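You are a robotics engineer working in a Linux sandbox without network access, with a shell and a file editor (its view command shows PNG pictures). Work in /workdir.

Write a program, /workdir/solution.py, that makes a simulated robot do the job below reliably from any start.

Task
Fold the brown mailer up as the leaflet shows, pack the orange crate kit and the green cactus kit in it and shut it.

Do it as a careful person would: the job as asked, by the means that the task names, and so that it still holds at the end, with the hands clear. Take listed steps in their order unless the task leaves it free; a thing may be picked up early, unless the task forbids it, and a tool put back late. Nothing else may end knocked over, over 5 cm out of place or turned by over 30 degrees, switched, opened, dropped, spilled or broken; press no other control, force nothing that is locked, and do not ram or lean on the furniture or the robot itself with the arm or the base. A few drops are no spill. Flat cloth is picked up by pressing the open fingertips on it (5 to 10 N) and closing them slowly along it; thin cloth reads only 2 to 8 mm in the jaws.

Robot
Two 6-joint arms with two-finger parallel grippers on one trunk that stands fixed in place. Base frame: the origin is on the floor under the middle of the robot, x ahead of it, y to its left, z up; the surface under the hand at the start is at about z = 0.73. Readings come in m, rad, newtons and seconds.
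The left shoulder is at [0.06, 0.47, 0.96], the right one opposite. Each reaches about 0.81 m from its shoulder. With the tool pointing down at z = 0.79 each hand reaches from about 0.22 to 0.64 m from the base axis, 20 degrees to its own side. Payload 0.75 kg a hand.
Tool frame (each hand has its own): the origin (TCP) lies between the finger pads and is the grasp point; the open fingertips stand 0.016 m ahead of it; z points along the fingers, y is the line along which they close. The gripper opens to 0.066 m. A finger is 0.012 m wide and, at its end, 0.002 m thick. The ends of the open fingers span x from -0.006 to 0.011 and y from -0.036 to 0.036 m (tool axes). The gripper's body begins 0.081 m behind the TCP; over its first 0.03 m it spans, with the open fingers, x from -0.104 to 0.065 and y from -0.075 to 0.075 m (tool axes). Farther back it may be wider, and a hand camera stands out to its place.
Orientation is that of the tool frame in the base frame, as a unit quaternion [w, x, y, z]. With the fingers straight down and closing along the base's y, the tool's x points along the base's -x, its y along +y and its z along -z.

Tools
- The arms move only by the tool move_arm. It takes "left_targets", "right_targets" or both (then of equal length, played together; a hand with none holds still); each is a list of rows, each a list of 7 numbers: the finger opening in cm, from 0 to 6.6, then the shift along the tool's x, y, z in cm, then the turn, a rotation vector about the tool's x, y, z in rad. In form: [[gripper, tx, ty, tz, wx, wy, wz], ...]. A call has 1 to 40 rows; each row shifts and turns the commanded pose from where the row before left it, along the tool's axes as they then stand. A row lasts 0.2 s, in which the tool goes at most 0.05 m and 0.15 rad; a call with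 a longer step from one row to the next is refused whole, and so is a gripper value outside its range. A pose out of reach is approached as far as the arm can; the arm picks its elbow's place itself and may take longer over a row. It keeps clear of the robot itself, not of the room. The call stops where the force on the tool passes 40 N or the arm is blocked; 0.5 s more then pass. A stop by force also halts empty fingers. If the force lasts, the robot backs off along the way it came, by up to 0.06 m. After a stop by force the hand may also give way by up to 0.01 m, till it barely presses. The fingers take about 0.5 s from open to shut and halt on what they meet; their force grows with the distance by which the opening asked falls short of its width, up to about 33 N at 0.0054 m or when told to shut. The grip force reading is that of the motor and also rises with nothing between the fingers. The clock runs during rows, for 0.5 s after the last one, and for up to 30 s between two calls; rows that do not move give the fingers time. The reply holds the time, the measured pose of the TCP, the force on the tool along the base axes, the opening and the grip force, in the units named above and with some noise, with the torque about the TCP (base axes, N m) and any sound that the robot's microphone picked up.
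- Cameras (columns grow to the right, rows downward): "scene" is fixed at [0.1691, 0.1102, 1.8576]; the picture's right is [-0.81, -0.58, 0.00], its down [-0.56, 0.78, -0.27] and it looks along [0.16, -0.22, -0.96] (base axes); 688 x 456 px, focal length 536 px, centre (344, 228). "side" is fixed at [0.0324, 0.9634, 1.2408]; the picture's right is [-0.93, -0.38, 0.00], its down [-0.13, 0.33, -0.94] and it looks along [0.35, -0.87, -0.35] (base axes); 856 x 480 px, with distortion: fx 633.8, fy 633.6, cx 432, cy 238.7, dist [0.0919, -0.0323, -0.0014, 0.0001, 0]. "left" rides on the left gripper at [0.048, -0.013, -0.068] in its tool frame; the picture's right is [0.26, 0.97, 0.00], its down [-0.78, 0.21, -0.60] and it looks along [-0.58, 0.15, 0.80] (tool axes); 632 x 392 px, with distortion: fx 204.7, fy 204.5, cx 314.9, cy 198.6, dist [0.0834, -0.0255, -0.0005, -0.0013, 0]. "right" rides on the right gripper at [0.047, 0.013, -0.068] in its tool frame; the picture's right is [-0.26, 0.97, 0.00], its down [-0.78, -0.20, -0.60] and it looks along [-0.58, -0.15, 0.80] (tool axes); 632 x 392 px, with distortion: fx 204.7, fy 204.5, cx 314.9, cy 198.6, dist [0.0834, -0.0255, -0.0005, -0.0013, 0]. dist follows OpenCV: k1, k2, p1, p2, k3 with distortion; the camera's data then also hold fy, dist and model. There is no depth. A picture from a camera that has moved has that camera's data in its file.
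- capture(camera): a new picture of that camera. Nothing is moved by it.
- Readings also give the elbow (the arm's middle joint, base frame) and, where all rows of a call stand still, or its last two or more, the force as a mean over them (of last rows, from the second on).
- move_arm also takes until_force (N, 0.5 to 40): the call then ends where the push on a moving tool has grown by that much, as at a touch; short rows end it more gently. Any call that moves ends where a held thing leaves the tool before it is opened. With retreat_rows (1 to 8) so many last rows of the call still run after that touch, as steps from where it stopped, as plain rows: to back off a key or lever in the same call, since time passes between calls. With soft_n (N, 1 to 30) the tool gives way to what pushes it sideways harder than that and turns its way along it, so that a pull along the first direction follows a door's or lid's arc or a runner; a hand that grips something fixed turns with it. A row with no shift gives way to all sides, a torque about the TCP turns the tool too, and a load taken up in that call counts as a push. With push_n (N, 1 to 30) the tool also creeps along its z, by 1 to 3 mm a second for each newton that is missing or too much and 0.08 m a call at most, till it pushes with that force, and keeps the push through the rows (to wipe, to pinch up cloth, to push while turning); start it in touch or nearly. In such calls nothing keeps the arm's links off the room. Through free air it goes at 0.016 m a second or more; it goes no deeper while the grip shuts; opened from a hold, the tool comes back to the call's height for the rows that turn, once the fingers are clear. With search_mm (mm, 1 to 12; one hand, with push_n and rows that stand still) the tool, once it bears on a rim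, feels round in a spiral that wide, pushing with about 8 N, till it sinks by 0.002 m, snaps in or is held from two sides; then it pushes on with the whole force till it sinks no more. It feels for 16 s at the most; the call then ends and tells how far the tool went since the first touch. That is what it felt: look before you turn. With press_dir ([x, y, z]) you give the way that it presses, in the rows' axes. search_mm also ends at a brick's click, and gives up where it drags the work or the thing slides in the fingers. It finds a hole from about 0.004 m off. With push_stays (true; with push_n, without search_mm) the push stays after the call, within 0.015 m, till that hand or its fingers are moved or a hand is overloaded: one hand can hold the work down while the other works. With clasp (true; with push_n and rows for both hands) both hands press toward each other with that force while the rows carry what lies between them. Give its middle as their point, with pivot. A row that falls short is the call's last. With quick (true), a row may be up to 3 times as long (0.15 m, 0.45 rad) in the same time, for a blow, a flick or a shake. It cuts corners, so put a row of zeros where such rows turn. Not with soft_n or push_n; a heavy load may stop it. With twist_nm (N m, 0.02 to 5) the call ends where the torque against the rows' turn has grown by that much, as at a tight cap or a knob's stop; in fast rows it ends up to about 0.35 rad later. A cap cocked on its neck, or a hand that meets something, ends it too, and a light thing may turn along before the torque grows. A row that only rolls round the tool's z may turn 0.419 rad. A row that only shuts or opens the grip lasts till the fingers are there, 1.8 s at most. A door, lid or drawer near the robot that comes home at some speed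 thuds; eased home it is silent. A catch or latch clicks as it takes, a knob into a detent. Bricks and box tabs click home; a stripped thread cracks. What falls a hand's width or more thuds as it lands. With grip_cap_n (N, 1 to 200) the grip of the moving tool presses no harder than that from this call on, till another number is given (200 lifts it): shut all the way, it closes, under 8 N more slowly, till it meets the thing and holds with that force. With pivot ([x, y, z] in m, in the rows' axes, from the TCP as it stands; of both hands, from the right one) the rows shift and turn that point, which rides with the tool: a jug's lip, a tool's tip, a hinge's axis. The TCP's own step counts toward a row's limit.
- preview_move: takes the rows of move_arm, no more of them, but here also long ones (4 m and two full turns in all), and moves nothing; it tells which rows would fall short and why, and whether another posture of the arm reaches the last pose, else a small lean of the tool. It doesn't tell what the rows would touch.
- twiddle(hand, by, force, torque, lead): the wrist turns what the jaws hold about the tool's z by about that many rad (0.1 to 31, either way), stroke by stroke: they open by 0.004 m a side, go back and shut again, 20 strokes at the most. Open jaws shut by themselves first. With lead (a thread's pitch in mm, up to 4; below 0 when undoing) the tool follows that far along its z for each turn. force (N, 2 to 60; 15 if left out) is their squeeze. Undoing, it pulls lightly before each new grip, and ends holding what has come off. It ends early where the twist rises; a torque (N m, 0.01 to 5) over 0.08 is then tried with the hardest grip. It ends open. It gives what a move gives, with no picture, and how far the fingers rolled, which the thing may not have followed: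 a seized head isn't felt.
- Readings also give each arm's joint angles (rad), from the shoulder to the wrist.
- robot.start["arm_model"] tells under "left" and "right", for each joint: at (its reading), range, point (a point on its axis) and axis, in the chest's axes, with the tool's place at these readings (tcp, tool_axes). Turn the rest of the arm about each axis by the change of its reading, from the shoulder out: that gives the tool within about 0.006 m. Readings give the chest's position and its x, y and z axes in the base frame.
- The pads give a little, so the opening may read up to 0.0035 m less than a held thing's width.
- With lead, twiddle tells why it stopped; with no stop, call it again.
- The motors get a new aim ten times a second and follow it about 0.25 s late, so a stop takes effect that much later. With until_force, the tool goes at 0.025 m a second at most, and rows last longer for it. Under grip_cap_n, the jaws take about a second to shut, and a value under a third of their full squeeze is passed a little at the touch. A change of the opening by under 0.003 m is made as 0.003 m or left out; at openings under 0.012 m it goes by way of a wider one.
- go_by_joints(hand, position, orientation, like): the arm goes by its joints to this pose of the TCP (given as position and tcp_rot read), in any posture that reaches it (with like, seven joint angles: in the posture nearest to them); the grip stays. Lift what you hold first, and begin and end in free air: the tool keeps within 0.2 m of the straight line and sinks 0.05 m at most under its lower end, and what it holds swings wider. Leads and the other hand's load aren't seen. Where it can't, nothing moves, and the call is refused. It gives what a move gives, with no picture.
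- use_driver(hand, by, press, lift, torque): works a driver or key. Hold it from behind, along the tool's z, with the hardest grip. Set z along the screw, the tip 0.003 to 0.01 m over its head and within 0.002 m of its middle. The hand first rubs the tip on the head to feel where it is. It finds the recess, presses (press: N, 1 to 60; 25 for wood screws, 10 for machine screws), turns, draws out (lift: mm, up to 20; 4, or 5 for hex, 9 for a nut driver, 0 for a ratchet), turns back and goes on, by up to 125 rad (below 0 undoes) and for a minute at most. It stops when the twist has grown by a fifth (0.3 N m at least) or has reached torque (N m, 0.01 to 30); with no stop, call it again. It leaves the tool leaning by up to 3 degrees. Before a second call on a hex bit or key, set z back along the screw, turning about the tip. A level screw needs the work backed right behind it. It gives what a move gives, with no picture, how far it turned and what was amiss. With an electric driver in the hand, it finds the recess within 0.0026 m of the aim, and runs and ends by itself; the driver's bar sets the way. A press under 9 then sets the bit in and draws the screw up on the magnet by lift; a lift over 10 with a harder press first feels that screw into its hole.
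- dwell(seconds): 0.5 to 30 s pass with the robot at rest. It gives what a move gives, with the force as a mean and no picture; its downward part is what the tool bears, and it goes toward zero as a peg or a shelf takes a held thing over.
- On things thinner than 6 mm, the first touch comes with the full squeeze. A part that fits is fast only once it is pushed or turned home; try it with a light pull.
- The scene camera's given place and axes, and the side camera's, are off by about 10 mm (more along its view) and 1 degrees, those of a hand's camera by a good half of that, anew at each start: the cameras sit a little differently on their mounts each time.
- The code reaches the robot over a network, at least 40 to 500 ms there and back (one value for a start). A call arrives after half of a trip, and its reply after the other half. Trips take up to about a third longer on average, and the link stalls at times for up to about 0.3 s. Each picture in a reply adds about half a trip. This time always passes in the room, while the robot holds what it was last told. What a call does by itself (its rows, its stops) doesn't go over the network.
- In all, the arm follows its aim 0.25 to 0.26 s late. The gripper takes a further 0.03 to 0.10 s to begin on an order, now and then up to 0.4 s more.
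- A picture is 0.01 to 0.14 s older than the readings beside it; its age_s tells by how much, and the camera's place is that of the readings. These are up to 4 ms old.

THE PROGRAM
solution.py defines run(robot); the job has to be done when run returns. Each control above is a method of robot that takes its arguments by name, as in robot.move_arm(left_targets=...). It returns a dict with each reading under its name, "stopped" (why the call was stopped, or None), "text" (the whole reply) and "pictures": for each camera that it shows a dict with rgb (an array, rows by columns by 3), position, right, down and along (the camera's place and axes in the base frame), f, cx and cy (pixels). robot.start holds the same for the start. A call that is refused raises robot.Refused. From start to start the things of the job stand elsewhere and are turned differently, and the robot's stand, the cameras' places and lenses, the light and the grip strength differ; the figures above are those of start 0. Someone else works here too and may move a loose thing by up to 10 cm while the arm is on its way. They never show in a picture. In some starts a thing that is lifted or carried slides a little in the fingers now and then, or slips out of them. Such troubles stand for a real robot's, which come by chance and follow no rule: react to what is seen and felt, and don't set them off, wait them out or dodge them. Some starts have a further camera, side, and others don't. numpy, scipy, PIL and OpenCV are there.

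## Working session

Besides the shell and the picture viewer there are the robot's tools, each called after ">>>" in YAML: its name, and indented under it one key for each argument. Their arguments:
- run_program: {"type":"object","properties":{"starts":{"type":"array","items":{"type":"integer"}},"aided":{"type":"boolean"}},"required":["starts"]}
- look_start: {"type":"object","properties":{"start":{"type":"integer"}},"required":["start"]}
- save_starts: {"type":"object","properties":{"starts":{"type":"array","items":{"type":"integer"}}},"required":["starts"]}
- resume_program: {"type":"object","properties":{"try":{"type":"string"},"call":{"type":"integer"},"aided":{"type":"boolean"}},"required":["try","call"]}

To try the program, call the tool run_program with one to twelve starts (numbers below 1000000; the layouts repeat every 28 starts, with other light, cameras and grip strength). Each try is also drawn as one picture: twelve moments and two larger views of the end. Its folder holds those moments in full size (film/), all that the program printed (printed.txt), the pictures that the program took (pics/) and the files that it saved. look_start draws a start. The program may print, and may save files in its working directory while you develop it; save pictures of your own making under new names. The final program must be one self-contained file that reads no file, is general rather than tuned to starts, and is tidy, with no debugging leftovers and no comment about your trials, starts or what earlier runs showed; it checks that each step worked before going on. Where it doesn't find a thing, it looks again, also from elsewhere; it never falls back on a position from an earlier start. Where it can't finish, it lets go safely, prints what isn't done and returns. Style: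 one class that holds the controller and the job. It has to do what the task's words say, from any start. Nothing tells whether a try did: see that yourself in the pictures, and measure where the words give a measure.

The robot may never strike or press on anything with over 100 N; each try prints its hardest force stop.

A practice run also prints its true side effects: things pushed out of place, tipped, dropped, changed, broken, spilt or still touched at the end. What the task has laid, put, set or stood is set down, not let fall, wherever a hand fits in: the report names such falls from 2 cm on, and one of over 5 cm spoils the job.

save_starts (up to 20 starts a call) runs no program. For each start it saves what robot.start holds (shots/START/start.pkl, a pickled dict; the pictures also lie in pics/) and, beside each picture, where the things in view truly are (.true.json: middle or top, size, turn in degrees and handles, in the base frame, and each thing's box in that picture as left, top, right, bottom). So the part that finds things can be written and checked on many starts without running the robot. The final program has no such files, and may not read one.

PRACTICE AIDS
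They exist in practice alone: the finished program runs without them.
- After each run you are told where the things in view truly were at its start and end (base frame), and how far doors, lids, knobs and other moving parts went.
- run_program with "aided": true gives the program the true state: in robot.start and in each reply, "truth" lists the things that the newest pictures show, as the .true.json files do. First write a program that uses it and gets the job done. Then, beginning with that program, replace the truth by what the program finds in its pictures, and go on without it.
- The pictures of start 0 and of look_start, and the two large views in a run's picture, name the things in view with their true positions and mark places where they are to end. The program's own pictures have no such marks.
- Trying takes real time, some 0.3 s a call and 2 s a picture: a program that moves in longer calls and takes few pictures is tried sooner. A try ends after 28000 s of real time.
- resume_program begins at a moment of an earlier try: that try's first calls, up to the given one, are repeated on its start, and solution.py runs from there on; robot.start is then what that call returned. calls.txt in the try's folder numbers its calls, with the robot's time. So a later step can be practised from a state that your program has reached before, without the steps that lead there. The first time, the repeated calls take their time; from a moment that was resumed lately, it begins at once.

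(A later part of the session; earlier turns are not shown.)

View /workdir/tmp/a.png

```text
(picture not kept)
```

```bash
cd /workdir; awk '/== 6 /,/== 7 /' runs/114_start236/log.txt | grep -v hoped | cut -c1-170; awk '/== 18 /,/== END/' runs/114_start247/log.txt | grep -v hoped | cut -c1-190; awk '/== 5 /,/== 6 /' runs/114_start228/log.txt | grep -v hoped | cut -c1-170;  awk '/== 11 /,/mishap/' runs/114_start224/log.txt | grep -v hoped | tail -12| cut -c1-190
```

```text
== 6 lift the front wall (call 120, 186s, real 424s cpu 29s)
124 189s look17 lever_front:1605 q0.29  | 381,-68,-93 B=32
125 194s   at edge le-1,2,0 g66.0 re1,-8,0 g66.0 | 381,-68,-93 B=32
   STOPPED lever_front:1614 stopped in row 8 (right hand): the force on the tool passed its limit at 40 N (the reading
142 232s look18 lever_front:1620 q0.28 F~7 | 387,-67,-91 rw=51
142 232s   mishap: its check failed le5,1,4 g66.0 re2,-6,-6 g65.3 | 387,-67,-91 rw=51
146 237s look19 lever_front:1605 q0.28  | 387,-67,-91 F=5 B=31
147 242s   at edge le3,-0,4 g66.0 re3,-21,-1 g66.0 | 387,-67,-91 F=5 B=31
162 280s look20 lever_front:1620 q0.28 F~7 | 384,-67,-91 rw=51
162 280s   mishap: its check failed le3,-1,7 g66.0 re5,-2,-5 g66.0 | 384,-67,-91 rw=51
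166 285s look21 lever_front:1605 q0.29  | 384,-67,-91 F=6 B=31
   STOPPED lever_front:1606 stopped in row 9 (right hand): the force on the tool passed its limit at 40 N (the reading
   STOPPED lever_front:1606 stopped in row 1 (right hand): the force on the tool passed its limit at 40 N (the reading
169 292s   mishap: stopped in row 1 (right hand): the force on the tool passed its limit at 40 N (the readings are from after the stop); the commanded pose is now the mea
176 302s   resync le-0,2,8 g39.6 re1,0,1 g40.3 | 384,-67,-91 rw=51
178 304s   resynced le-1,1,1 g39.6 re0,-0,1 g40.3 | 384,-67,-91 rw=51
181 304s look22  q0.27  | 384,-67,-91 rw=51
185 309s look23 lever_front:1605 q0.28 F~8 | 384,-67,-91 F=6 B=31
186 314s   at edge le-1,2,1 g65.3 re2,2,0 g66.0 | 392,-67,-90 F=6 B=31
201 347s look24 lever_front:1620 q0.30  | 397,-68,-91 F=26 rw=51
== 7 fold the back wall (call 202, 352s, real 747s cpu 46s)
== 18 shut the lid (call 612, 991s, real 2170s cpu 155s)
617 996s look75 shut_lid>tuck_in:2077 q0.27  | 378,-17,-89 F=90 B=90 T=123 lo=90 lt=81 li=99 lw=91 lfe=90 lbe=90 rt=81 rw=92
628 1017s look76 shut_lid:2121 q0.38 L~88 T~90 | 371,-18,-92 lo=90 lt=81 li=99 lw=91 lfe=90 lbe=90 ro=90 rt=81 ri=98 rw=92 rfe=90 rbe=90
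   covered 1.06
== END (call 630, 1021s, real 2223s cpu 158s)
== 5 lift the lid (call 118, 188s, real 462s cpu 51s)
123 192s look19 lift_lid>hold:1124 q0.13 B~11 T~-29 lw~-15 | 347,-54,-91 
128 197s look20 lift_lid>pry:1207 q0.11 B~7 T~-24 lw~-15 rw~-16 | 347,-54,-91 
130 205s   squeezed le9,-5,1 g0.0 re-51,-35,-6 g65.5 | 343,-59,-91 
136 211s look21 lift_lid:1570 q0.14 B~12 L~-8 T~-22 lw~-20 rw~-20 | 342,-59,-91 
136 211s   mishap: the wing did not come up le8,-6,1 g0.0 re5,3,-5 g65.5 | 342,-59,-91 
146 223s look22  q0.28 rw~-5 | 340,-58,-91 
151 229s look23 lift_lid>hold:1124 q0.20 B~3 | 340,-58,-91 
156 234s look24 lift_lid>pry:1207 q0.17  | 341,-58,-91 
158 239s   squeezed le3,-1,1 g0.0 re-2,-1,-1 g66.0 | 341,-58,-91 
164 245s look25 lift_lid:1570 q0.19  | 341,-58,-91 rw=39
172 256s look26 lift_lid>hold:1124 q0.21  | 340,-58,-91 rw=90
181 273s look27 lift_lid:1585 q0.26 rw~51 | 341,-59,-90 B=37
186 279s look28 lift_lid>drag:1162 q0.28  | 390,-73,-90 B=33
== 6 lift the front wall (call 189, 287s, real 723s cpu 75s)
392 593s   eased le7,0,6 g57.3 re2,-2,-5 g1.9 | 379,-98,-92 tilt1 B=92 lo=60 lt=65 li=27 lfe=86 lbe=88 rw=-3 rfe=87 rbe=90
393 594s   eased le7,0,7 g57.3 re3,-2,-6 g1.9 | 379,-99,-92 tilt1 B=92 lo=60 lt=65 li=27 lfe=86 lbe=88 rw=-3 rfe=87 rbe=90
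394 594s   eased le7,1,7 g57.3 re4,-3,-7 g1.9 | 379,-99,-92 tilt1 B=92 lo=59 lt=65 li=27 lfe=86 lbe=88 rw=-3 rfe=87 rbe=90
395 595s   eased le7,1,7 g57.3 re5,-3,-8 g1.9 | 379,-100,-92 tilt1 B=92 lo=58 lt=65 li=27 lfe=86 lbe=88 rw=-3 rfe=87 rbe=90
396 596s   eased le8,1,7 g57.3 re5,-3,-7 g1.9 | 379,-100,-93 tilt1 B=91 lo=58 lt=65 li=27 lfe=86 lbe=88 rw=-3 rfe=87 rbe=90
397 597s   eased le8,1,7 g57.3 re5,-3,-8 g1.9 | 379,-100,-93 tilt2 B=91 lo=58 lt=65 li=27 lfe=86 lbe=88 rw=-3 rfe=87 rbe=90
398 598s   eased le8,1,8 g57.3 re5,-3,-8 g1.9 | 379,-101,-93 tilt2 B=90 lo=58 lt=65 li=27 lfe=86 lbe=87 rw=-3 rfe=87 rbe=89
399 599s   up le8,-8,3 g57.4 re6,-3,-8 g1.9 | 374,-106,-90 tilt1 B=90 lo=87 lt=54 li=24 lfe=89 lbe=89 rw=-3 rfe=87 rbe=93
402 599s look52 fold_side>roll_over:1892 q0.15  | 374,-106,-90 tilt1 B=90 lo=87 lt=54 li=24 lfe=89 lbe=89 rw=-3 rfe=87 rbe=93
403 602s   up le6,-9,-0 g57.4 re6,-3,-8 g1.9 | 367,-110,-85 tilt2 B=90 lo=90 lt=55 li=24 lfe=90 lbe=90 rw=-3 rfe=87 rbe=98
404 605s   in le1,15,10 g38.2 re18,-0,-10 g2.1 [o88.6 t91.3 tab 48.9,9.4] | 383,-115,-94 F=87 B=90 lo=89 lt=91 li=59 lfe=89 lbe=89 rw=-3 rfe=87 rbe=91
404 605s   mishap: the side wall does not roll le1,15,10 g38.2 re18,-0,-10 g2.1 [o88.6 t91.3 tab 48.9,9.4] | 383,-115,-94 F=87 B=90 lo=89 lt=91 li=59 lfe=89 lbe=89 rw=-3 rfe=87 rbe=91
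```

```bash
cd /workdir; wc -l src/*.py; cat dev/build.py; cat solution.py; cat src/x_job.py
```

```text
   159 src/a_base.py
   102 src/b_mailer.py
   129 src/c_vision.py
   214 src/d_edges.py
    63 src/e_labels.py
    17 src/l_init.py
   149 src/m_motion.py
    93 src/n_seeing.py
    73 src/n_tracking.py
   213 src/o_hands.py
   119 src/p_blank.py
   202 src/q_kits.py
   189 src/r_walls.py
   264 src/s_sides.py
   124 src/v_lid.py
    65 src/x_job.py
  2175 total
"""joins src/*.py: the module parts first, then the class parts as one class"""
import glob,re
def text():
    tops,bodies=[],[]
    for f in sorted(glob.glob('/workdir/src/*.py')):
        top,*body=re.split(r'^class \w+:\n',open(f).read(),flags=re.M)
        if top.strip(): tops.append(top.strip('\n'))
        bodies+=[b.strip('\n') for b in body]
    return '\n\n\n'.join(tops)+'\n\n\nclass Packer:\n    """The controller of the two arms, and the job."""\n\n'+'\n\n'.join(bodies)+'\n'
if __name__=='__main__': open('/workdir/dev/core.py','w').write(text())
import sys; sys.path.insert(0,'/workdir/dev')
from run import *
def run(robot):
    Aided(robot).main()
class Job:
    def steps(self):
        yield "find the mailer", self.find_mailer
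        yield "calibrate the arms", self.calibrate
        yield "move the kits aside", self.park_kits
        yield "lay the blank square", self.place_blank
        yield "calibrate the arms", self.calibrate
        yield "lift the lid", self.lift_lid
        yield "lift the front wall", self.lever_front
        yield "fold the back wall", self.fold_back
        yield "fold the front wall", self.fold_front
        for hand in ("right", "left"):
            yield f"fold the {hand} ears", self.fold_ears, hand
        for hand in ("left", "right"):
            yield f"fold the {hand} side wall", self.fold_side, hand
        for name in KITS:
            yield f"pack the {name} kit", self.pack, name
        yield "fold the left wing", self.fold_wing, "left"
        yield "bend the tuck flap", self.bend_tuck, "right"
        yield "fold the right wing", self.fold_wing, "right"
        yield "shut the lid", self.shut_lid, "right"

    def recover(self):
        """Takes the hands clear, as far as that can be done. Returns whether it could."""
        for _ in range(3):
            try:
                self.withdraw()
                return True
            except RuntimeError as error:
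                self.probe(f"withdraw: {error}")
        return False

    def attempt(self, what, step, *arguments):
        """Tries a step until its check passes; after a mishap the hands let go and it is seen how things stand."""
        lost = False
        for _ in range(4):
            try:
                if lost:
                    self.doubt(0.008, 4)
                    self.look(*self.touched)
                self.touched, lost, trouble = set(), False, "its check failed"
                if step(*arguments):
                    return
                self.probe("mishap: " + trouble)
            except RuntimeError as error:
                trouble, lost = str(error), True
                self.probe("mishap: " + trouble)
                expect(self.recover(), f"could not {what}: {trouble}")
        raise RuntimeError(f"could not {what}: {trouble}")

    def run(self):
        steps = list(self.steps())
        try:
            while steps:
                self.attempt(*steps[0])
                steps.pop(0)
        except (RuntimeError, self.robot.Refused) as error:
            self.recover()
            print(f"Stopped, {error}. Not done:", "; ".join(step[0] for step in steps))

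    def probe(self, tag):
        pass

    def note_down(self, text):
        pass
```

```bash
cd /workdir; cat src/q_kits.py; cat src/r_walls.py
```

```text
# Where the kits wait: to the left of the blank, or, from the right hand, where the left one can take over.
PARKING = {"left": [(0.345, 0.29), (0.345, 0.41), (0.345, 0.47)], "right": [(0.36, 0.02), (0.35, 0.08), (0.42, -0.03)]}


# Ways to take a kit: how the hand is tilted along it, how far toward its near end (mm), how skewed and how leaned.
PLAIN_WAYS = [(tilt, 0, 0, 0) for tilt in (13, -13, 25, -25)]
FAR_WAYS = sorted(product((-25, -31, -37, -43), (8, 16), (0, 9, -9, 17, -17), (0, 8, -8)),
                  key=lambda way: norm(np.divide(way, (20, 30, 18, 9))))


def kit_grasp(tilt, end, skew, lean):
    """The fingertips on a kit's long sides, in its frame: as they hold it, and as they come down around it."""
    point, tool = mm(0, end - 0.2 * tilt, 7), facing(90, 90 - tilt, 180)
    return pose(point, tool), pose(point, turn(2, skew) @ turn(1, lean) @ tool)


class Kits:
    def grasps(self, hand, kit, ways=PLAIN_WAYS[:1]):
        """Of these ways to take a kit, those that the hand manages: the kit's frame, the grasp and the approach."""
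        every = [(kit @ pose(rotation=turn(2, half)), *kit_grasp(*way)) for way in ways for half in (0, 180)]
        return [one for one in every if all(self.at_ease(hand, raised(one[0] @ one[2], up)) for up in (0, 60))]

    def find_kit(self, name, hand, near):
        """Where a hand's camera sees a kit that should be near a pose; its frame is turned about like that one."""
        likeness, kit = match_kit(name, self.view(hand), near, 0.04)
        expect(likeness > 0.28, f"the {name} kit is not where it was")
        return min(kit, kit @ pose(rotation=turn(2, 180)), key=lambda k: apart(k, near)[1])

    def locate_kit(self, name):
        """Where a kit lies. If that is not known, searches the table, with the left hand elsewhere should it hide it."""
        if name in self.kits:
            return self.kits[name]
        best, found = 0.2, None
        for place, camera in product((None, *ASIDE), ("scene", *HANDS)):
            if place and camera == "scene":
                self.step_aside("left", place=place)
            likeness, kit = match_kit(name, self.view(camera), pose([0.48, 0.14, TABLE]), (0.245, 0.42))
            self.note_down(f"{camera[0]}{likeness:.2f}")
            if likeness > max(best, 0.42 if self.latched and apart(kit, self.mailer())[0] < 0.16 else 0):
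                best, found = likeness, kit
            if best > 0.38:
                break
        expect(found is not None, f"the {name} kit is not to be seen")
        self.kits[name] = found
        return found

    def in_box(self, name):
        """Where a kit is seen lying on the floor of the box; or None."""
        floor = self.mailer() @ pose([0, 0, CARD])
        for camera in ("scene", *HANDS):
            likeness, kit = match_kit(name, self.view(camera), floor, 0.06)
            if likeness > 0.2 and np.all(np.abs((inv(floor) @ kit)[:2, 3]) < mm(60, 35)):
                self.note_down(f"{camera} {likeness:.2f} {(inv(floor) @ kit)[:2, 3] * 1000}")
                return kit
        return None

    def take(self, hand, name, kit, grasp, approach):
        """Takes a kit from the table, after a last look from just above it."""
        self.fly(gap=OPEN, rest=1, **{hand: [raised(kit @ approach, height) for height in (110, -45 / approach[2, 2])]})
        del self.kits[name]
        seen = self.find_kit(name, hand, kit)
        expect(apart(seen, kit)[1] < 0.4, f"the {name} kit has been turned")
        self.move(speed=0.08, rest=1, **{hand: [raised(seen @ approach, 28), seen @ approach]})
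        self.seize(hand, name, grasp)
        self.move(speed=0.1, **{hand: raised(seen @ approach, 30)})

    def seize(self, hand, name, grasp):
        self.grip(hand, 0, 14)
        expect(self.holds(hand, name), f"the jaws missed the {name} kit")
        self.held = hand, name, grasp

    def holds(self, hand, name):
        return abs(self.readings[hand + "_finger_gap"] - KITS[name][1]) < 0.005

    def set_down(self, hand, name, frame):
        """Lowers a kit straight onto its place and opens the jaws a little."""
        self.move(speed=0.08, rest=2, **{hand: raised(frame, -1)})
        expect(self.holds(hand, name), f"the {name} kit slipped out")
        self.grip(hand, KITS[name][1] + 0.007)
        self.held = None

    def put_away(self):
        """After a mishap: sets a kit that is still in the jaws down on a free place."""
        (hand, name, grasp), self.held = self.held, None
        if self.holds(hand, name):
            put = self.parking(hand, name, grasp)
            self.move(speed=0.1, **{hand: raised(self.goal[hand][0], max(TABLE + 0.1 - self.tip(hand)[2, 3], 0) * 1000)})
            self.fly(**{hand: [raised(put @ grasp, 95), raised(put @ grasp, 30)]})
            self.set_down(hand, name, put @ grasp)
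            self.kits[name] = put

    def parking(self, hand, name, grasp):
        """A free place for a kit that this hand reaches, and from which the left one can take it again."""
        other = self.kits.get(next(k for k in KITS if k != name))
        places = [p for p in PARKING[hand] if other is None or norm(other[:2, 3] - p) > 0.115]
        puts = [pose([*p, TABLE + 0.001], turn(2, yaw)) for p in places for yaw in (-90, -135, -45, 180, 0, 135, 45, 90)]
        put = next((p for p in puts if self.at_ease(hand, p @ grasp) and self.grasps("left", p)), None)
        expect(put is not None, f"there is no place for the {name} kit")
        return put

    def draw_in(self, name):
        """Slides a kit that the jaws cannot get around toward the table's middle, with the fingertips pressed on it."""
        top = apply(self.kits.pop(name), [0, 0, KITS[name][2]])
        hand = min(HANDS, key=lambda h: norm(top - self.shoulder[h][:3, 3]))
        frame = self.reaching(hand, top, 90, 80)
        expect(frame is not None, f"the {name} kit is out of reach")
        self.fly(gap=0, **{hand: [raised(frame, 90), raised(frame, 25)]})
        self.move(speed=0.06, **{hand: [frame, (frame, 0, [0, 0, -8])]})
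        self.slide(hand, 0.05 * unit([0.42, min(top[1], 0.1), top[2]] - top))
        self.lift(hand, by=90)
        self.step_aside(hand)

    def park(self, name):
        """Brings a kit to the left hand's side of the table, clear of the blank."""
        for _ in range(9):
            kit = self.locate_kit(name)
            if kit[1, 3] > 0.26 and 0.3 < kit[0, 3] < 0.4 and self.grasps("left", kit):
                return True
            hand, kit, grasp, approach = next(((h, *one) for ways in (PLAIN_WAYS, *zip(FAR_WAYS)) for h in HANDS
                                               for one in self.grasps(h, kit, ways)), [None] * 4)
            if hand is None:
                self.draw_in(name)
                continue
            put = self.parking(hand, name, grasp)
            self.take(hand, name, kit, grasp, approach)
            # The things on the mat stand higher than the kit is carried: the way leads round its corner.
            corner = min(put[0, 3], kit[0, 3]), np.clip(min(kit[1, 3], 0.14), 0.0, put[1, 3]), TABLE
            turned = [pose(corner, between(kit, put, share)[:3, :3]) for share in (0.5, 0.75, 0.25, 1)]
            way = [max(turned, key=lambda k: self.at_ease(hand, k @ grasp))] if kit[0, 3] > 0.37 and put[1, 3] > 0.14 else []
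            self.fly(**{hand: [raised(k @ grasp, 32) for k in way + [put]]})
            self.set_down(hand, name, put @ grasp)
            self.lift(hand, by=90)
            self.kits[name] = put
            if hand == "right":
                self.step_aside(hand)
        return False

    def park_kits(self):
        self.step_aside(*HANDS)
        far = {name: norm((self.locate_kit(name) - self.shoulder["left"])[:2, 3]) for name in KITS}
        return all(self.park(name) for name in sorted(KITS, key=far.get))

    def bring_box(self):
        """Pushes the finished tray by a side wall, should it no longer stand within both hands' easy reach."""
        way = PACKING_AT - self.state[PART["mailer"]][:2]
        if norm(way) > 0.025:
            hand = "right" if way[1] > 0 else "left"
            self.hold_rim(hand)
            self.drag(hand, PACKING_AT)
            self.leave_rim(hand)
            self.stand_by(hand)

    def berth(self, name):
        """Where a kit belongs: lengthwise from front to back, with room for the tuck in front of it."""
        return self.mailer() @ pose(mm(KITS[name][3], 7, 3))

    def aligned(self, kit):
        """A kit's frame, turned about like the box, and the left hand's grasp on it."""
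        return min(self.grasps("left", kit), key=lambda one: apart(one[0], self.mailer())[1])[:2]

    def fetch(self, name):
        """Brings a kit from the table to above its berth. Returns the grasp."""
        self.bring_box()
        expect(self.park(name), f"the {name} kit cannot be reached")
        kit, grasp = self.aligned(self.kits[name])
        self.take("left", name, kit, grasp, grasp)
        self.tried.add(name)
        self.fly(rest=1, left=[self.beside("left", self.berth(name) @ grasp, 190, *by) for by in ((-15, 30), (-40, 88))])
        expect(self.holds("left", name), f"the {name} kit slipped out")
        likeness, kit = match_kit(name, self.look()[1], self.tip("left") @ inv(grasp), 0.016)
        self.note_down(f"held {likeness:.2f} {(grasp @ inv(self.tip('left')) @ kit)[:2, 3] * 1000}")
        if likeness > 0.42:
            grasp = pose([0, -(grasp @ inv(self.tip("left")) @ kit)[1, 3], 0]) @ grasp
        self.fly(left=self.beside("left", self.berth(name) @ grasp, 0, -22, 85))
        self.move(speed=0.08, left=self.berth(name) @ grasp @ pose(mm(0, 0, -55)))
        return grasp

    def reseat(self, name, kit):
        """Takes a kit up that lies in the box, and brings it to just above its berth. Returns the grasp."""
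        kit, grasp = self.aligned(kit)
        self.fly(gap=KITS[name][1] + 0.011, left=[self.beside("left", kit @ grasp, *by) for by in ((170, -40, 110), (0, -10, 85))])
        self.move(speed=0.08, rest=1, left=[kit @ grasp @ pose(mm(0, 0, -55)), kit @ grasp])
        self.seize("left", name, grasp)
        self.move(speed=0.05, left=[raised(place @ grasp, 9) for place in (kit, self.berth(name))])
        return grasp

    def seated(self, name, kit):
        return kit is not None and (inv(self.mailer()) @ kit)[1, 3] - KITS[name][0] / 2 > -0.049

    def pack(self, name):
        """Lays a kit on the floor of the box."""
        kit = self.in_box(name) if name in self.tried else None
        if self.seated(name, kit):
            return True
        grasp = self.fetch(name) if kit is None else self.reseat(name, kit)
        put = self.berth(name) @ grasp
        self.set_down("left", name, put)
        self.move(speed=0.1, left=[put @ pose(mm(0, 0, -50)), self.beside("left", put, 0, -35, 85)])
        self.fly(left=self.beside("left", put, 170, -50, 110))
        self.stand_by("left")
        self.look()
        return self.seated(name, self.in_box(name))
# Where the box stands for each job on it. The limits are the arms' reach, the table's right end and the mat on its left.
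WALLS_AT, PACKING_AT = (0.387, -0.072), (0.365, -0.015)
EARS_AT, SIDE_AT = {"left": (0.395, -0.112), "right": (0.395, -0.072)}, {"left": (0.385, -0.085), "right": (0.397, -0.028)}
# Pushing the lid over from behind. By the back wall's angle: the fingertip's radius, azimuth, slope and roll.
PUSH = np.array([(42, 104, 189, 14, 24), (60, 90, 196, 16, 22), (80, 72, 201, 22, 24), (100, 60, 202, 23, 24),
                 (120, 55, 205, 28, 24), (140, 52, 206, 33, 27), (170, 50, 207, 39, 28)], float)


class Walls:
    def lift_lid(self):
        """Bends a wing up as a handle and lifts the lid and the back wall by it."""
        def handle(back, gap=0, depth=22):
            point = self.on("right", "wing", (76.5 + depth, 180, 1.5), {"back": back, "wing": 90})
            return self.spot("right", point, 90, 84 - 0.62 * back, 0), gap

        key = self.swinger("right", "wing", 183, 90)
        self.fly(gap=OPEN, left=self.spot("left", (100, 100, 120), 160, 70, 70),
                 right=self.spot("right", (150, 120, 90), 180, 79, 90))
        self.hold("left", (40, 170), 150, 57, 60)
        self.fold.update(back=0, lid=0)
        if self.fold["right wing"] < 20:
            self.pry("right", key, 55.5, 80, 10)
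            self.fold["right wing"] = 36
        self.fly(gap=OPEN, right=key(75, 45, 15)[0])
        self.look("right wing")
        expect(self.fold["right wing"] > 15, "the wing did not come up")
        self.move(speed=0.15, right=[key(72, 8), key(45, 12)])
        self.move(speed=0.08, right=[key(45, 35, gap=0.06), key(45, 55, gap=0.05), key(45, 70, gap=0.04),
                                     handle(0, 0.02, 30), handle(0, 0.012)])
        self.fold["right wing"] = 90
        expect(self.pinch("right"), "the jaws missed the wing")
        self.lift("left", by=30)
        self.hold("left", (55, -20), 175, 58, 0)
        self.move(speed=0.07, rest=10, right=[handle(a) for a in np.linspace(0, 98, 11)[1:]])
        self.move(speed=0.07, right=[handle(a) for a in np.linspace(98, 45, 6)[1:]])
        self.grip("right", 0.03)
        self.fold.update({"back": 42, "right wing": 52})
        self.move(right=(handle(45)[0] @ pose(mm(0, 0, -60)), 0.05))
        self.stand_by("right")
        self.look("back", "right wing")
        if self.fold["back"] > 30:
            self.drag("left", WALLS_AT, 0.006)
        self.lift("left", by=50)
        self.stand_by("left")
        return self.fold["back"] > 30

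    def lever_front(self):
        """Starts the front wall: one fingertip stands on the floor while the other squeezes the edge and tilts up."""
        def edge(radius, height=0, **force):
            return self.swinger("right", "front", 45, -90, 81)(radius, 0, height, **force)

        def tilted(angle, gap=0.065):
            tool = self.spot("right", (0, 0, 0), 90, 87.4 + angle, -90)[:3, :3]
            across = tool[:, 1] * np.sign(tool[:, 1] @ out)
            return pose(pad - across * 0.033 if angle < 0 else pad - out * 0.0655 + mm(0, 0, 3) + across * gap / 2, tool)

        self.fly(gap=OPEN, left=self.spot("left", (170, -20, 110), 180, 80, 0),
                 right=[self.spot("right", (130, -20, 130), 180, 85, 0), self.spot("right", (60, -80, 80), 90, 85, -90),
                        edge(72.5, 25)[0]])
        self.look()
        self.move(speed=0.04, right=[edge(72.5), edge(72.5, down=9), edge(70, push=2, down=5), edge(55, push=3, down=5)])
        self.probe("at edge")
        out, down, tip = self.toward("right", [0, -1, 0]), np.array([0, 0, -16.0]), self.tip("right")
        pad = np.r_[(tip[:3, 3] + tip[:3, 1] * np.sign(tip[:3, 1] @ out) * 0.033)[:2], TABLE]
        self.move(right=[(tilted(-5), OPEN, down / 2), (tilted(-2), OPEN, down), (tilted(0), OPEN, down)])
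        for top in (26, 36, 36):
            self.move(grip=9, right=(tilted(0), 0.044, down))
            gap = self.readings["right_finger_gap"]
            self.move(grip=15, spin=0.4, rest=2, right=[(tilted(a, gap), 0.044, down) for a in np.linspace(1.5, top, 7)])
            self.move(spin=0.6, right=[(tilted(top - 14, gap), 0.044, down), (tilted(top - 20), OPEN, down),
                                       (tilted(0), OPEN, down)])
        self.move(grip=200, speed=0.1, right=[tilted(0), shifted(tilted(0), out * 0.008 + mm(0, 0, 50))])
        self.fold["front"] = 23
        self.fly(right=[self.spot("right", (110, -70, 100), 90, 85, -90), self.spot("right", (160, -20, 130), 180, 85, 0)])
        self.look("front")
        return self.fold["front"] > 12

    def fold_back(self):
        """Pushes the back wall far over; the lid meets the holding hand and bends back instead of going along."""
        def at(angle, x=48):
            radius, *tool = (np.interp(angle, PUSH[:, 0], column) for column in PUSH.T[1:])
            point = self.on("right", "back", (x, 56.5 + radius, -3), {"back": angle})
            push = np.interp(angle, [start, 90, 115, 130], [0, 2, 2.5, 5])
            return self.spot("right", point, *tool), 0, push * self.toward("right", turn(0, angle)[:, 2])

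        start = min(self.fold["back"], self.fold["back"] + self.fold["lid"] / 2)
        self.fly(gap=0, right=[self.spot("right", (170, 0, 120), 190, 60, 60),
                               self.spot("right", (180, 80, 110), 190, 30, 40), at(start - 10, 170)[0]],
                 left=[self.spot("left", (130, -30, 110), 180, 80, 0), self.spot("left", (30, -45, 80), 90, 65, -90)])
        self.hold("left", (0, -40), 90, 56, -90, force=20)
        self.drag("left", WALLS_AT)
        self.move(speed=0.1, right=[at(start - 10, 160)[0], at(start - 10)[0]])
        self.move(speed=0.07, rest=15, right=[at(a) for a in np.linspace(start, 165, 14)])
        self.move(speed=0.1, right=[at(a)[0] for a in np.linspace(165, 66, 8)[1:]])
        self.move(right=at(66, 170)[0])
        self.fold.update(back=74, lid=-10)
        self.lift("left", by=75)
        self.fly(left=self.spot("left", (60, -95, 85), 90, 79, -90), right=self.spot("right", (190, 40, 120), 190, 40, 50))
        self.look("back", "lid")
        return self.fold["back"] > 64

    def fold_front(self):
        """Sweeps the front wall up and presses it far over, until it stays nearly upright."""
        def at(angle, gap=OPEN, off=0, depth=14):
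            key = self.swinger("left", "front", 55, -90)
            if angle >= 79:
                return key(63.5 - depth, angle, gap=gap)[:2]
            frame = key(63.5, angle, gap=gap)[0]
            across = frame[:3, 1] * np.sign(frame[2, 1])
            frame = shifted(frame, (frame[:3, 2] * depth - across * off) / 1000)
            return shifted(frame, [0, 0, max(TABLE + 0.001 - frame[2, 3] + across[2] * gap / 2, 0)]), gap

        def push(angle):
            force = np.interp(angle, [start, start + 12], [0, 3]) * turn(0, -angle)[:, 2]
            force[1] += np.interp(angle, [20, 35, 70], [1.5, 2, 0])
            return *at(angle, np.interp(angle, [40, 90], [OPEN, 0.025])), self.toward("left", force)

        self.fly(left=self.spot("left", (55, -95, 85), 90, 79, -90),
                 right=[self.spot("right", (180, 30, 120), 190, 45, 55), self.spot("right", (100, 20, 90), 180, 55, 80)])
        self.hold("right", (70, 24), 178, 56, 83, force=21)
        for force in (14, 20, 25, 30):
            start = min(self.fold["front"], 70)
            self.move(speed=0.1, left=[at(start, off=9, depth=-25), at(start, off=9)])
            self.move(speed=0.07, left=[push(a) for a in np.linspace(start, 157, 16)])
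            self.move(rest=8, left=(*at(157, 0.025), [0, 0, -force]))
            self.probe(f"press {force}")
            self.move(speed=0.08, left=[at(a, 0.025) for a in np.linspace(157, 68, 6)] + [at(68, 0.04, depth=-25)])
            self.fold.update({"front": 84, "left front ear": -30, "right front ear": -30})
            self.look("front", "left front ear", "right front ear")
            if self.fold["front"] >= 84:
                break
        self.fly(left=[self.spot("left", (130, -70, 130), 90, 79, -90), self.spot("left", (170, -20, 140), 180, 80, 0)])
        self.lift("right", by=20)
        self.move(right=self.beside("right", self.goal["right"][0], 45, -20, 60))
        self.stand_by(*HANDS)
        self.look("front")
        return self.fold["front"] >= 80

    def hold_floor(self, hand, x, y, slope, place, within):
        """Stands two fingertips on the floor between the walls, and keeps the box in its place."""
        self.fly(gap=0.026, **{hand: [self.spot(hand, (150, 0, 130), 180, 60, 90),
                                      self.spot(hand, (x + 25, y, 120), 172, slope, 180)]})
        self.hold(hand, (x, y), 172, slope, 180, gap=0.026, force=20)
        self.square(OTHER[hand])
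        self.drag(hand, place, within)

    def leave_floor(self, hand):
        self.lift(hand, by=100)
        self.fly(**{hand: self.spot(hand, (150, 0, 130), 180, 60, 90)})

    def fold_ears(self, hand):
        """Folds one end's ears in, and lays the wing flat again that served as a handle."""
        wing, ears = own(hand, "wing"), [own(hand, wall + " ear") for wall in ("back", "front")]
        self.hold_floor(OTHER[hand], 20, -10, 70, EARS_AT[hand], 0.012)
        if self.fold[wing] > 14:
            self.fly(**{hand: self.spot(hand, (190, 20, 190), 180, 60, 20)})
            self.crease(hand, "wing", (112, 186), 232, 1, -32, -2, 86 - self.fold["back"])
            self.stand_by(hand)
        self.fly(gap=0, **{hand: self.spot(hand, (190, 30, 85), 180, 31, 25)})
        for wall, ear in zip(("back", "front"), ears):
            if self.fold[ear] < 55:
                self.fold_ear(hand, wall)
        self.leave_floor(OTHER[hand])
        self.stand_by(*HANDS)
        self.look(wing, *ears, "back", "front")
        return self.fold[wing] < 14 and min(self.fold[ear] for ear in ears) > 55

    def fold_ear(self, hand, wall):
        ear, sign = wall + " ear", 1 if wall == "back" else -1

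        def at(angle, *by):
            lean = np.interp(angle, [0, 40], [self.fold[wall], 83])
            point = self.on(hand, ear, (128, sign * 79, -3), {ear: angle, wall: lean})
            point[2] = 22
            frame = self.spot(hand, point, 180 + sign * np.interp(angle, [0, 90, 170], [8, -5, -24]), 35, 25)
            return self.beside(hand, frame, *by) if by else frame

        start = self.angle(hand, ear) - 22
        self.fly(gap=0, **{hand: at(start, *ray(start + 12) * [32, -32 * sign], 30)})
        self.look(wall)
        self.move(speed=0.15, **{hand: at(start)})
        for part in np.array_split(np.linspace(start + 15, 174, 14), 4):
            self.move(speed=0.07, **{hand: [at(a) for a in part]})
            self.probe("ear")
            expect(self.lag(hand) < 0.02 and self.lag(OTHER[hand]) < 0.015, f"the {ear} is stuck")
        self.move(speed=0.06, **{hand: [at(a) for a in np.linspace(174, 70, 5)[1:]]})
        self.move(**{hand: at(70, 70, 0, 35)})
        self.fold[own(hand, ear)] = 87
        self.fold[wall] -= 6
```

```bash
cd /workdir; timeout 200 python3 dev/kitlik.py 114 255 241 2>&1 | tail -30; cat dev/kitlik.py; cat src/c_vision.py
```

```text
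255 os37 ol9X or0X os36 ol9X or0X os36 ol7X or0X os36 ol21X or0X gs14X gl38 Fgl63 gs48 Fgl60 os39 Fol21 os39 Fol23 os39 Fol16X
241 os42 gs48 Fgl65 Fol54 os43 Fol76 Fol73 Fgl68
import sys; sys.path.insert(0,'/workdir/dev')
from data import *
import multiprocessing as mp
def one(a):
    run,s,p=a; d=offline([p]); d.capture=lambda c:load(p); v=d.view(p['camera']); n=p['names'][0]; t=p['truth'].get(KITNAME[n])
    if 'find_kit' in p['where'] :
        if not t: return s,'f?'
        l,k=match_kit(n,v,pose([*t['centre'][:2],TABLE]),.04)
    else: l,k=match_kit(n,v,pose([.42,.12,TABLE]),.42)
    ok=t and norm(k[:2,3]-t['centre'][:2])<.02
    return s,f"{'F' if 'find_kit' in p['where'] else ''}{n[0]}{p['camera'][0]}{l*100:.0f}{'' if ok else 'X'}"
jobs=[]
for s in sys.argv[2:]:
    L,P=pickle.load(open(f'/workdir/runs/{sys.argv[1]}_start{s}/log.pkl','rb'))
    for p in P:
        p['dir']=f'/workdir/runs/{sys.argv[1]}_start{s}'; p['path']=p['dir']+'/'+p['file']
        if p['names'] and p['names'][0] in KITS: jobs.append((sys.argv[1],s,p))
R=mp.Pool(2).map(one,jobs,1)
for s in sys.argv[2:]: print(s,*[r for a,r in R if a==s])
# What the pictures have to tell: each arm's joint offsets, stand and camera mount,
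# the scene camera's mount, and the mailer's x, y and yaw. With their spread at the start.
PART = {"left": slice(0, 18), "right": slice(18, 36), "scene": slice(36, 42), "mailer": slice(42, 45)}
ARM_SPREAD = [12, 6, 6, 40, 35, 40, 5, 5, 3, 4, 4, 1, 3.5, 3.5, 6, 7, 8, 5]
SPREAD = np.array(2 * ARM_SPREAD + [10, 10, 20, 15, 15, 15] + [1, 1, 1]) / 1000
ALIKE = 0.22        # from this likeness on, a picture is taken to show the flat blank


def given_pose(picture):
    u, _, v = np.linalg.svd(np.array([picture["right"], picture["down"], picture["along"]]).T)
    return pose(picture["position"], u @ v)


def pixels(picture, points):
    """Where points, given in the camera's frame, show in its picture."""
    depth = np.maximum(points[..., 2], 1e-4)
    x, y = points[..., 0] / depth, points[..., 1] / depth
    if "dist" in picture:
        k1, k2, p1, p2, k3 = picture["dist"]
        r = np.minimum(x * x + y * y, 3.6)
        scale = 1 + r * (k1 + r * (k2 + r * k3))
        x, y = x * scale + 2 * p1 * x * y + p2 * (r + 2 * x * x), y * scale + p1 * (r + 2 * y * y) + 2 * p2 * x * y
    return np.stack([picture["cx"] - 0.5 + picture["f"] * x,
                     picture["cy"] - 0.5 + picture.get("fy", picture["f"]) * y], -1)


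def sample(image, at):
    return cv2.remap(image, at.astype(np.float32), None, cv2.INTER_LINEAR, borderValue=0)


def features(rgb):
    """Pinkness, log brightness, and whether a pixel has the colour of card or wood."""
    red, green, blue = cv2.split(np.log(blur(rgb.astype(np.float32), 0.7) + 4))
    pink = red - green - 0.42 * (green - blue)
    warm = blur(red - blue, 1.5)
    brown = ((warm > 0.13) & (warm < 0.8) & (np.abs(blur(pink, 1.5)) < 0.12)).astype(np.uint8)
    square = np.ones((5, 5), np.uint8)
    brown = cv2.erode(cv2.morphologyEx(brown, cv2.MORPH_CLOSE, square), square)
    return np.dstack([pink, green, brown.astype(np.float32)])


def band(image, valid, sigma):
    """Detail of about this size, from the valid cells only."""
    fine, coarse = (blur(image * valid, s) / (blur(valid, s) + 1e-3) for s in (sigma, 3.5 * sigma))
    return fine - coarse


def search_blank(picture, camera, yaws, centre, reach):
    """Best match of the flat blank on the table within reach of a place: its score, x, y and yaw."""
    step, half = 2 * CELL, 100
    span = np.arange(-half - int(reach / step), half + int(reach / step) + 1) * step
    table = np.dstack(np.meshgrid(centre[0] + span, centre[1] + span, TABLE + CARD))
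    points = apply(inv(camera), table)
    top = sample(features(picture["rgb"]), pixels(picture, points))
    valid = ((top[..., 2] > 0.99) & (points[..., 2] > 0.02)).astype(np.float32)
    layers = []
    for channel, sigma, floor in ((0, 1.5, 0.003), (1, 1.0, 0.01)):
        detail = band(top[..., channel], valid, sigma) * valid
        layers.append(detail / np.sqrt(blur(detail ** 2, 8) / (blur(valid, 8) + 1e-3) + floor ** 2))
    models = [band(t, np.ones_like(t), s) for t, s in zip(TEMPLATE, (3, 2))]
    models[1] = np.clip(models[1], -0.04, 0.04)
    local = np.dstack(np.meshgrid(*2 * [np.arange(-half, half + 1) * step]))
    best = (-np.inf,)
    for yaw in yaws:
        cells = ((local @ rot([0, 0, yaw])[:2, :2] - GRID[0, 0, :2]) / CELL).astype(np.float32)
        score = 0
        for layer, model in zip(layers, models):
            turned = sample(model, cells)
            score = score + cv2.matchTemplate(layer, turned / norm(turned), cv2.TM_CCORR)
        _, peak, _, (column, row) = cv2.minMaxLoc(score)
        best = max(best, (peak, centre[0] + span[column + half], centre[1] + span[row + half], yaw))
    return best


def fit_blank(picture, start, spread, scales):
    """Aligns the template with a picture, from the blank's pose `start` in the camera's frame.

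    Returns the small move (in the blank's frame) that fits best, how well the picture tells it,
    and how alike the two then are.
    """
    seen, prior, move = features(picture["rgb"]), inv(spread), np.zeros(6)
    for sigma in scales:
        blank = start @ nudge(move)
        points = apply(blank, GRID)
        top = sample(seen, pixels(picture, points))
        valid = ((top[..., 2] > 0.99) & (points[..., 2] > 0.02)).astype(np.float32)
        eye = inv(blank)[:3, 3]
        rays = GRID - eye
        distance = norm(rays, axis=-1)
        coarseness = distance / picture["f"] * np.sqrt(distance / max(eye[2], 0.01)) / CELL
        weight = valid * blur(valid, sigma) ** 2 / (1 + (coarseness / sigma) ** 2)
        information, pull, likeness = np.zeros((6, 6)), np.zeros(6), 0
        for channel, least_gain, least_slope in ((0, 0.012, 0.016), (1, 0.5, 0.0016)):
            found, model = band(top[..., channel], valid, sigma), band(TEMPLATE[channel], valid, sigma)
            dy, dx = np.gradient(model, CELL)
            edge = (weight > 0.02) & (np.hypot(dx, dy) > least_slope / sigma / CELL)
            if edge.sum() < 50:
                continue
            w, found, model, ray = weight[edge], found[edge], model[edge], rays[edge]
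            gain = max(w @ (found * model) / (w @ model ** 2), least_gain)
            likeness += w @ (found * model) / np.sqrt((w @ model ** 2) * (w @ found ** 2)) / 2
            slope = gain * np.c_[dx[edge], dy[edge], -(dx[edge] * ray[:, 0] + dy[edge] * ray[:, 1]) / ray[:, 2]]
            jacobian = np.c_[slope, np.cross(GRID[edge], slope)]
            miss = found - gain * model
            noise = 2.25 * (w @ miss ** 2) / w.sum()
            w = w / (noise + miss ** 2) / (8 * sigma ** 2)
            information += jacobian.T @ (jacobian * w[:, None])
            pull -= jacobian.T @ (w * miss)
        move += np.linalg.solve(information + prior, pull - prior @ move)
    return move, information, likeness


TIP_CORNERS = np.array([[x, y * OPEN / 2, 0] for y in (-1, 1) for x in (-0.0048, 0.0048)])


def find_tip_corners(picture, bright, tips):
    """Pixels of the open fingertips' corners; `tips` is their expected pose in the camera's frame."""
    found, zoom, half = [], 4, 45
    for corner in TIP_CORNERS:
        at = pixels(picture, apply(tips, corner * [0, 1, 1] + mm((0, 0, 0), (1, 0, 0), (0, 0, 1))))
        span = np.arange(-half * zoom, half * zoom) / zoom
        window = np.dstack(np.meshgrid(at[0, 0] + span, at[0, 1] + span)).astype(np.float32)
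        patch = sample(bright, window)
        dark = (patch < np.mean(np.percentile(patch, [8, 75]))).astype(np.uint8)
        _, labels, sizes, _ = cv2.connectedComponentsWithStats(dark)
        finger = window[labels == 1 + np.argmax(sizes[1:, cv2.CC_STAT_AREA])]
        across, along = ((finger - at[0]) @ inv(at[1:] - at[0])).T
        found.append(finger[np.argmax(along + 0.6 * np.sign(corner[0]) * across)])
    return np.array(found)
```

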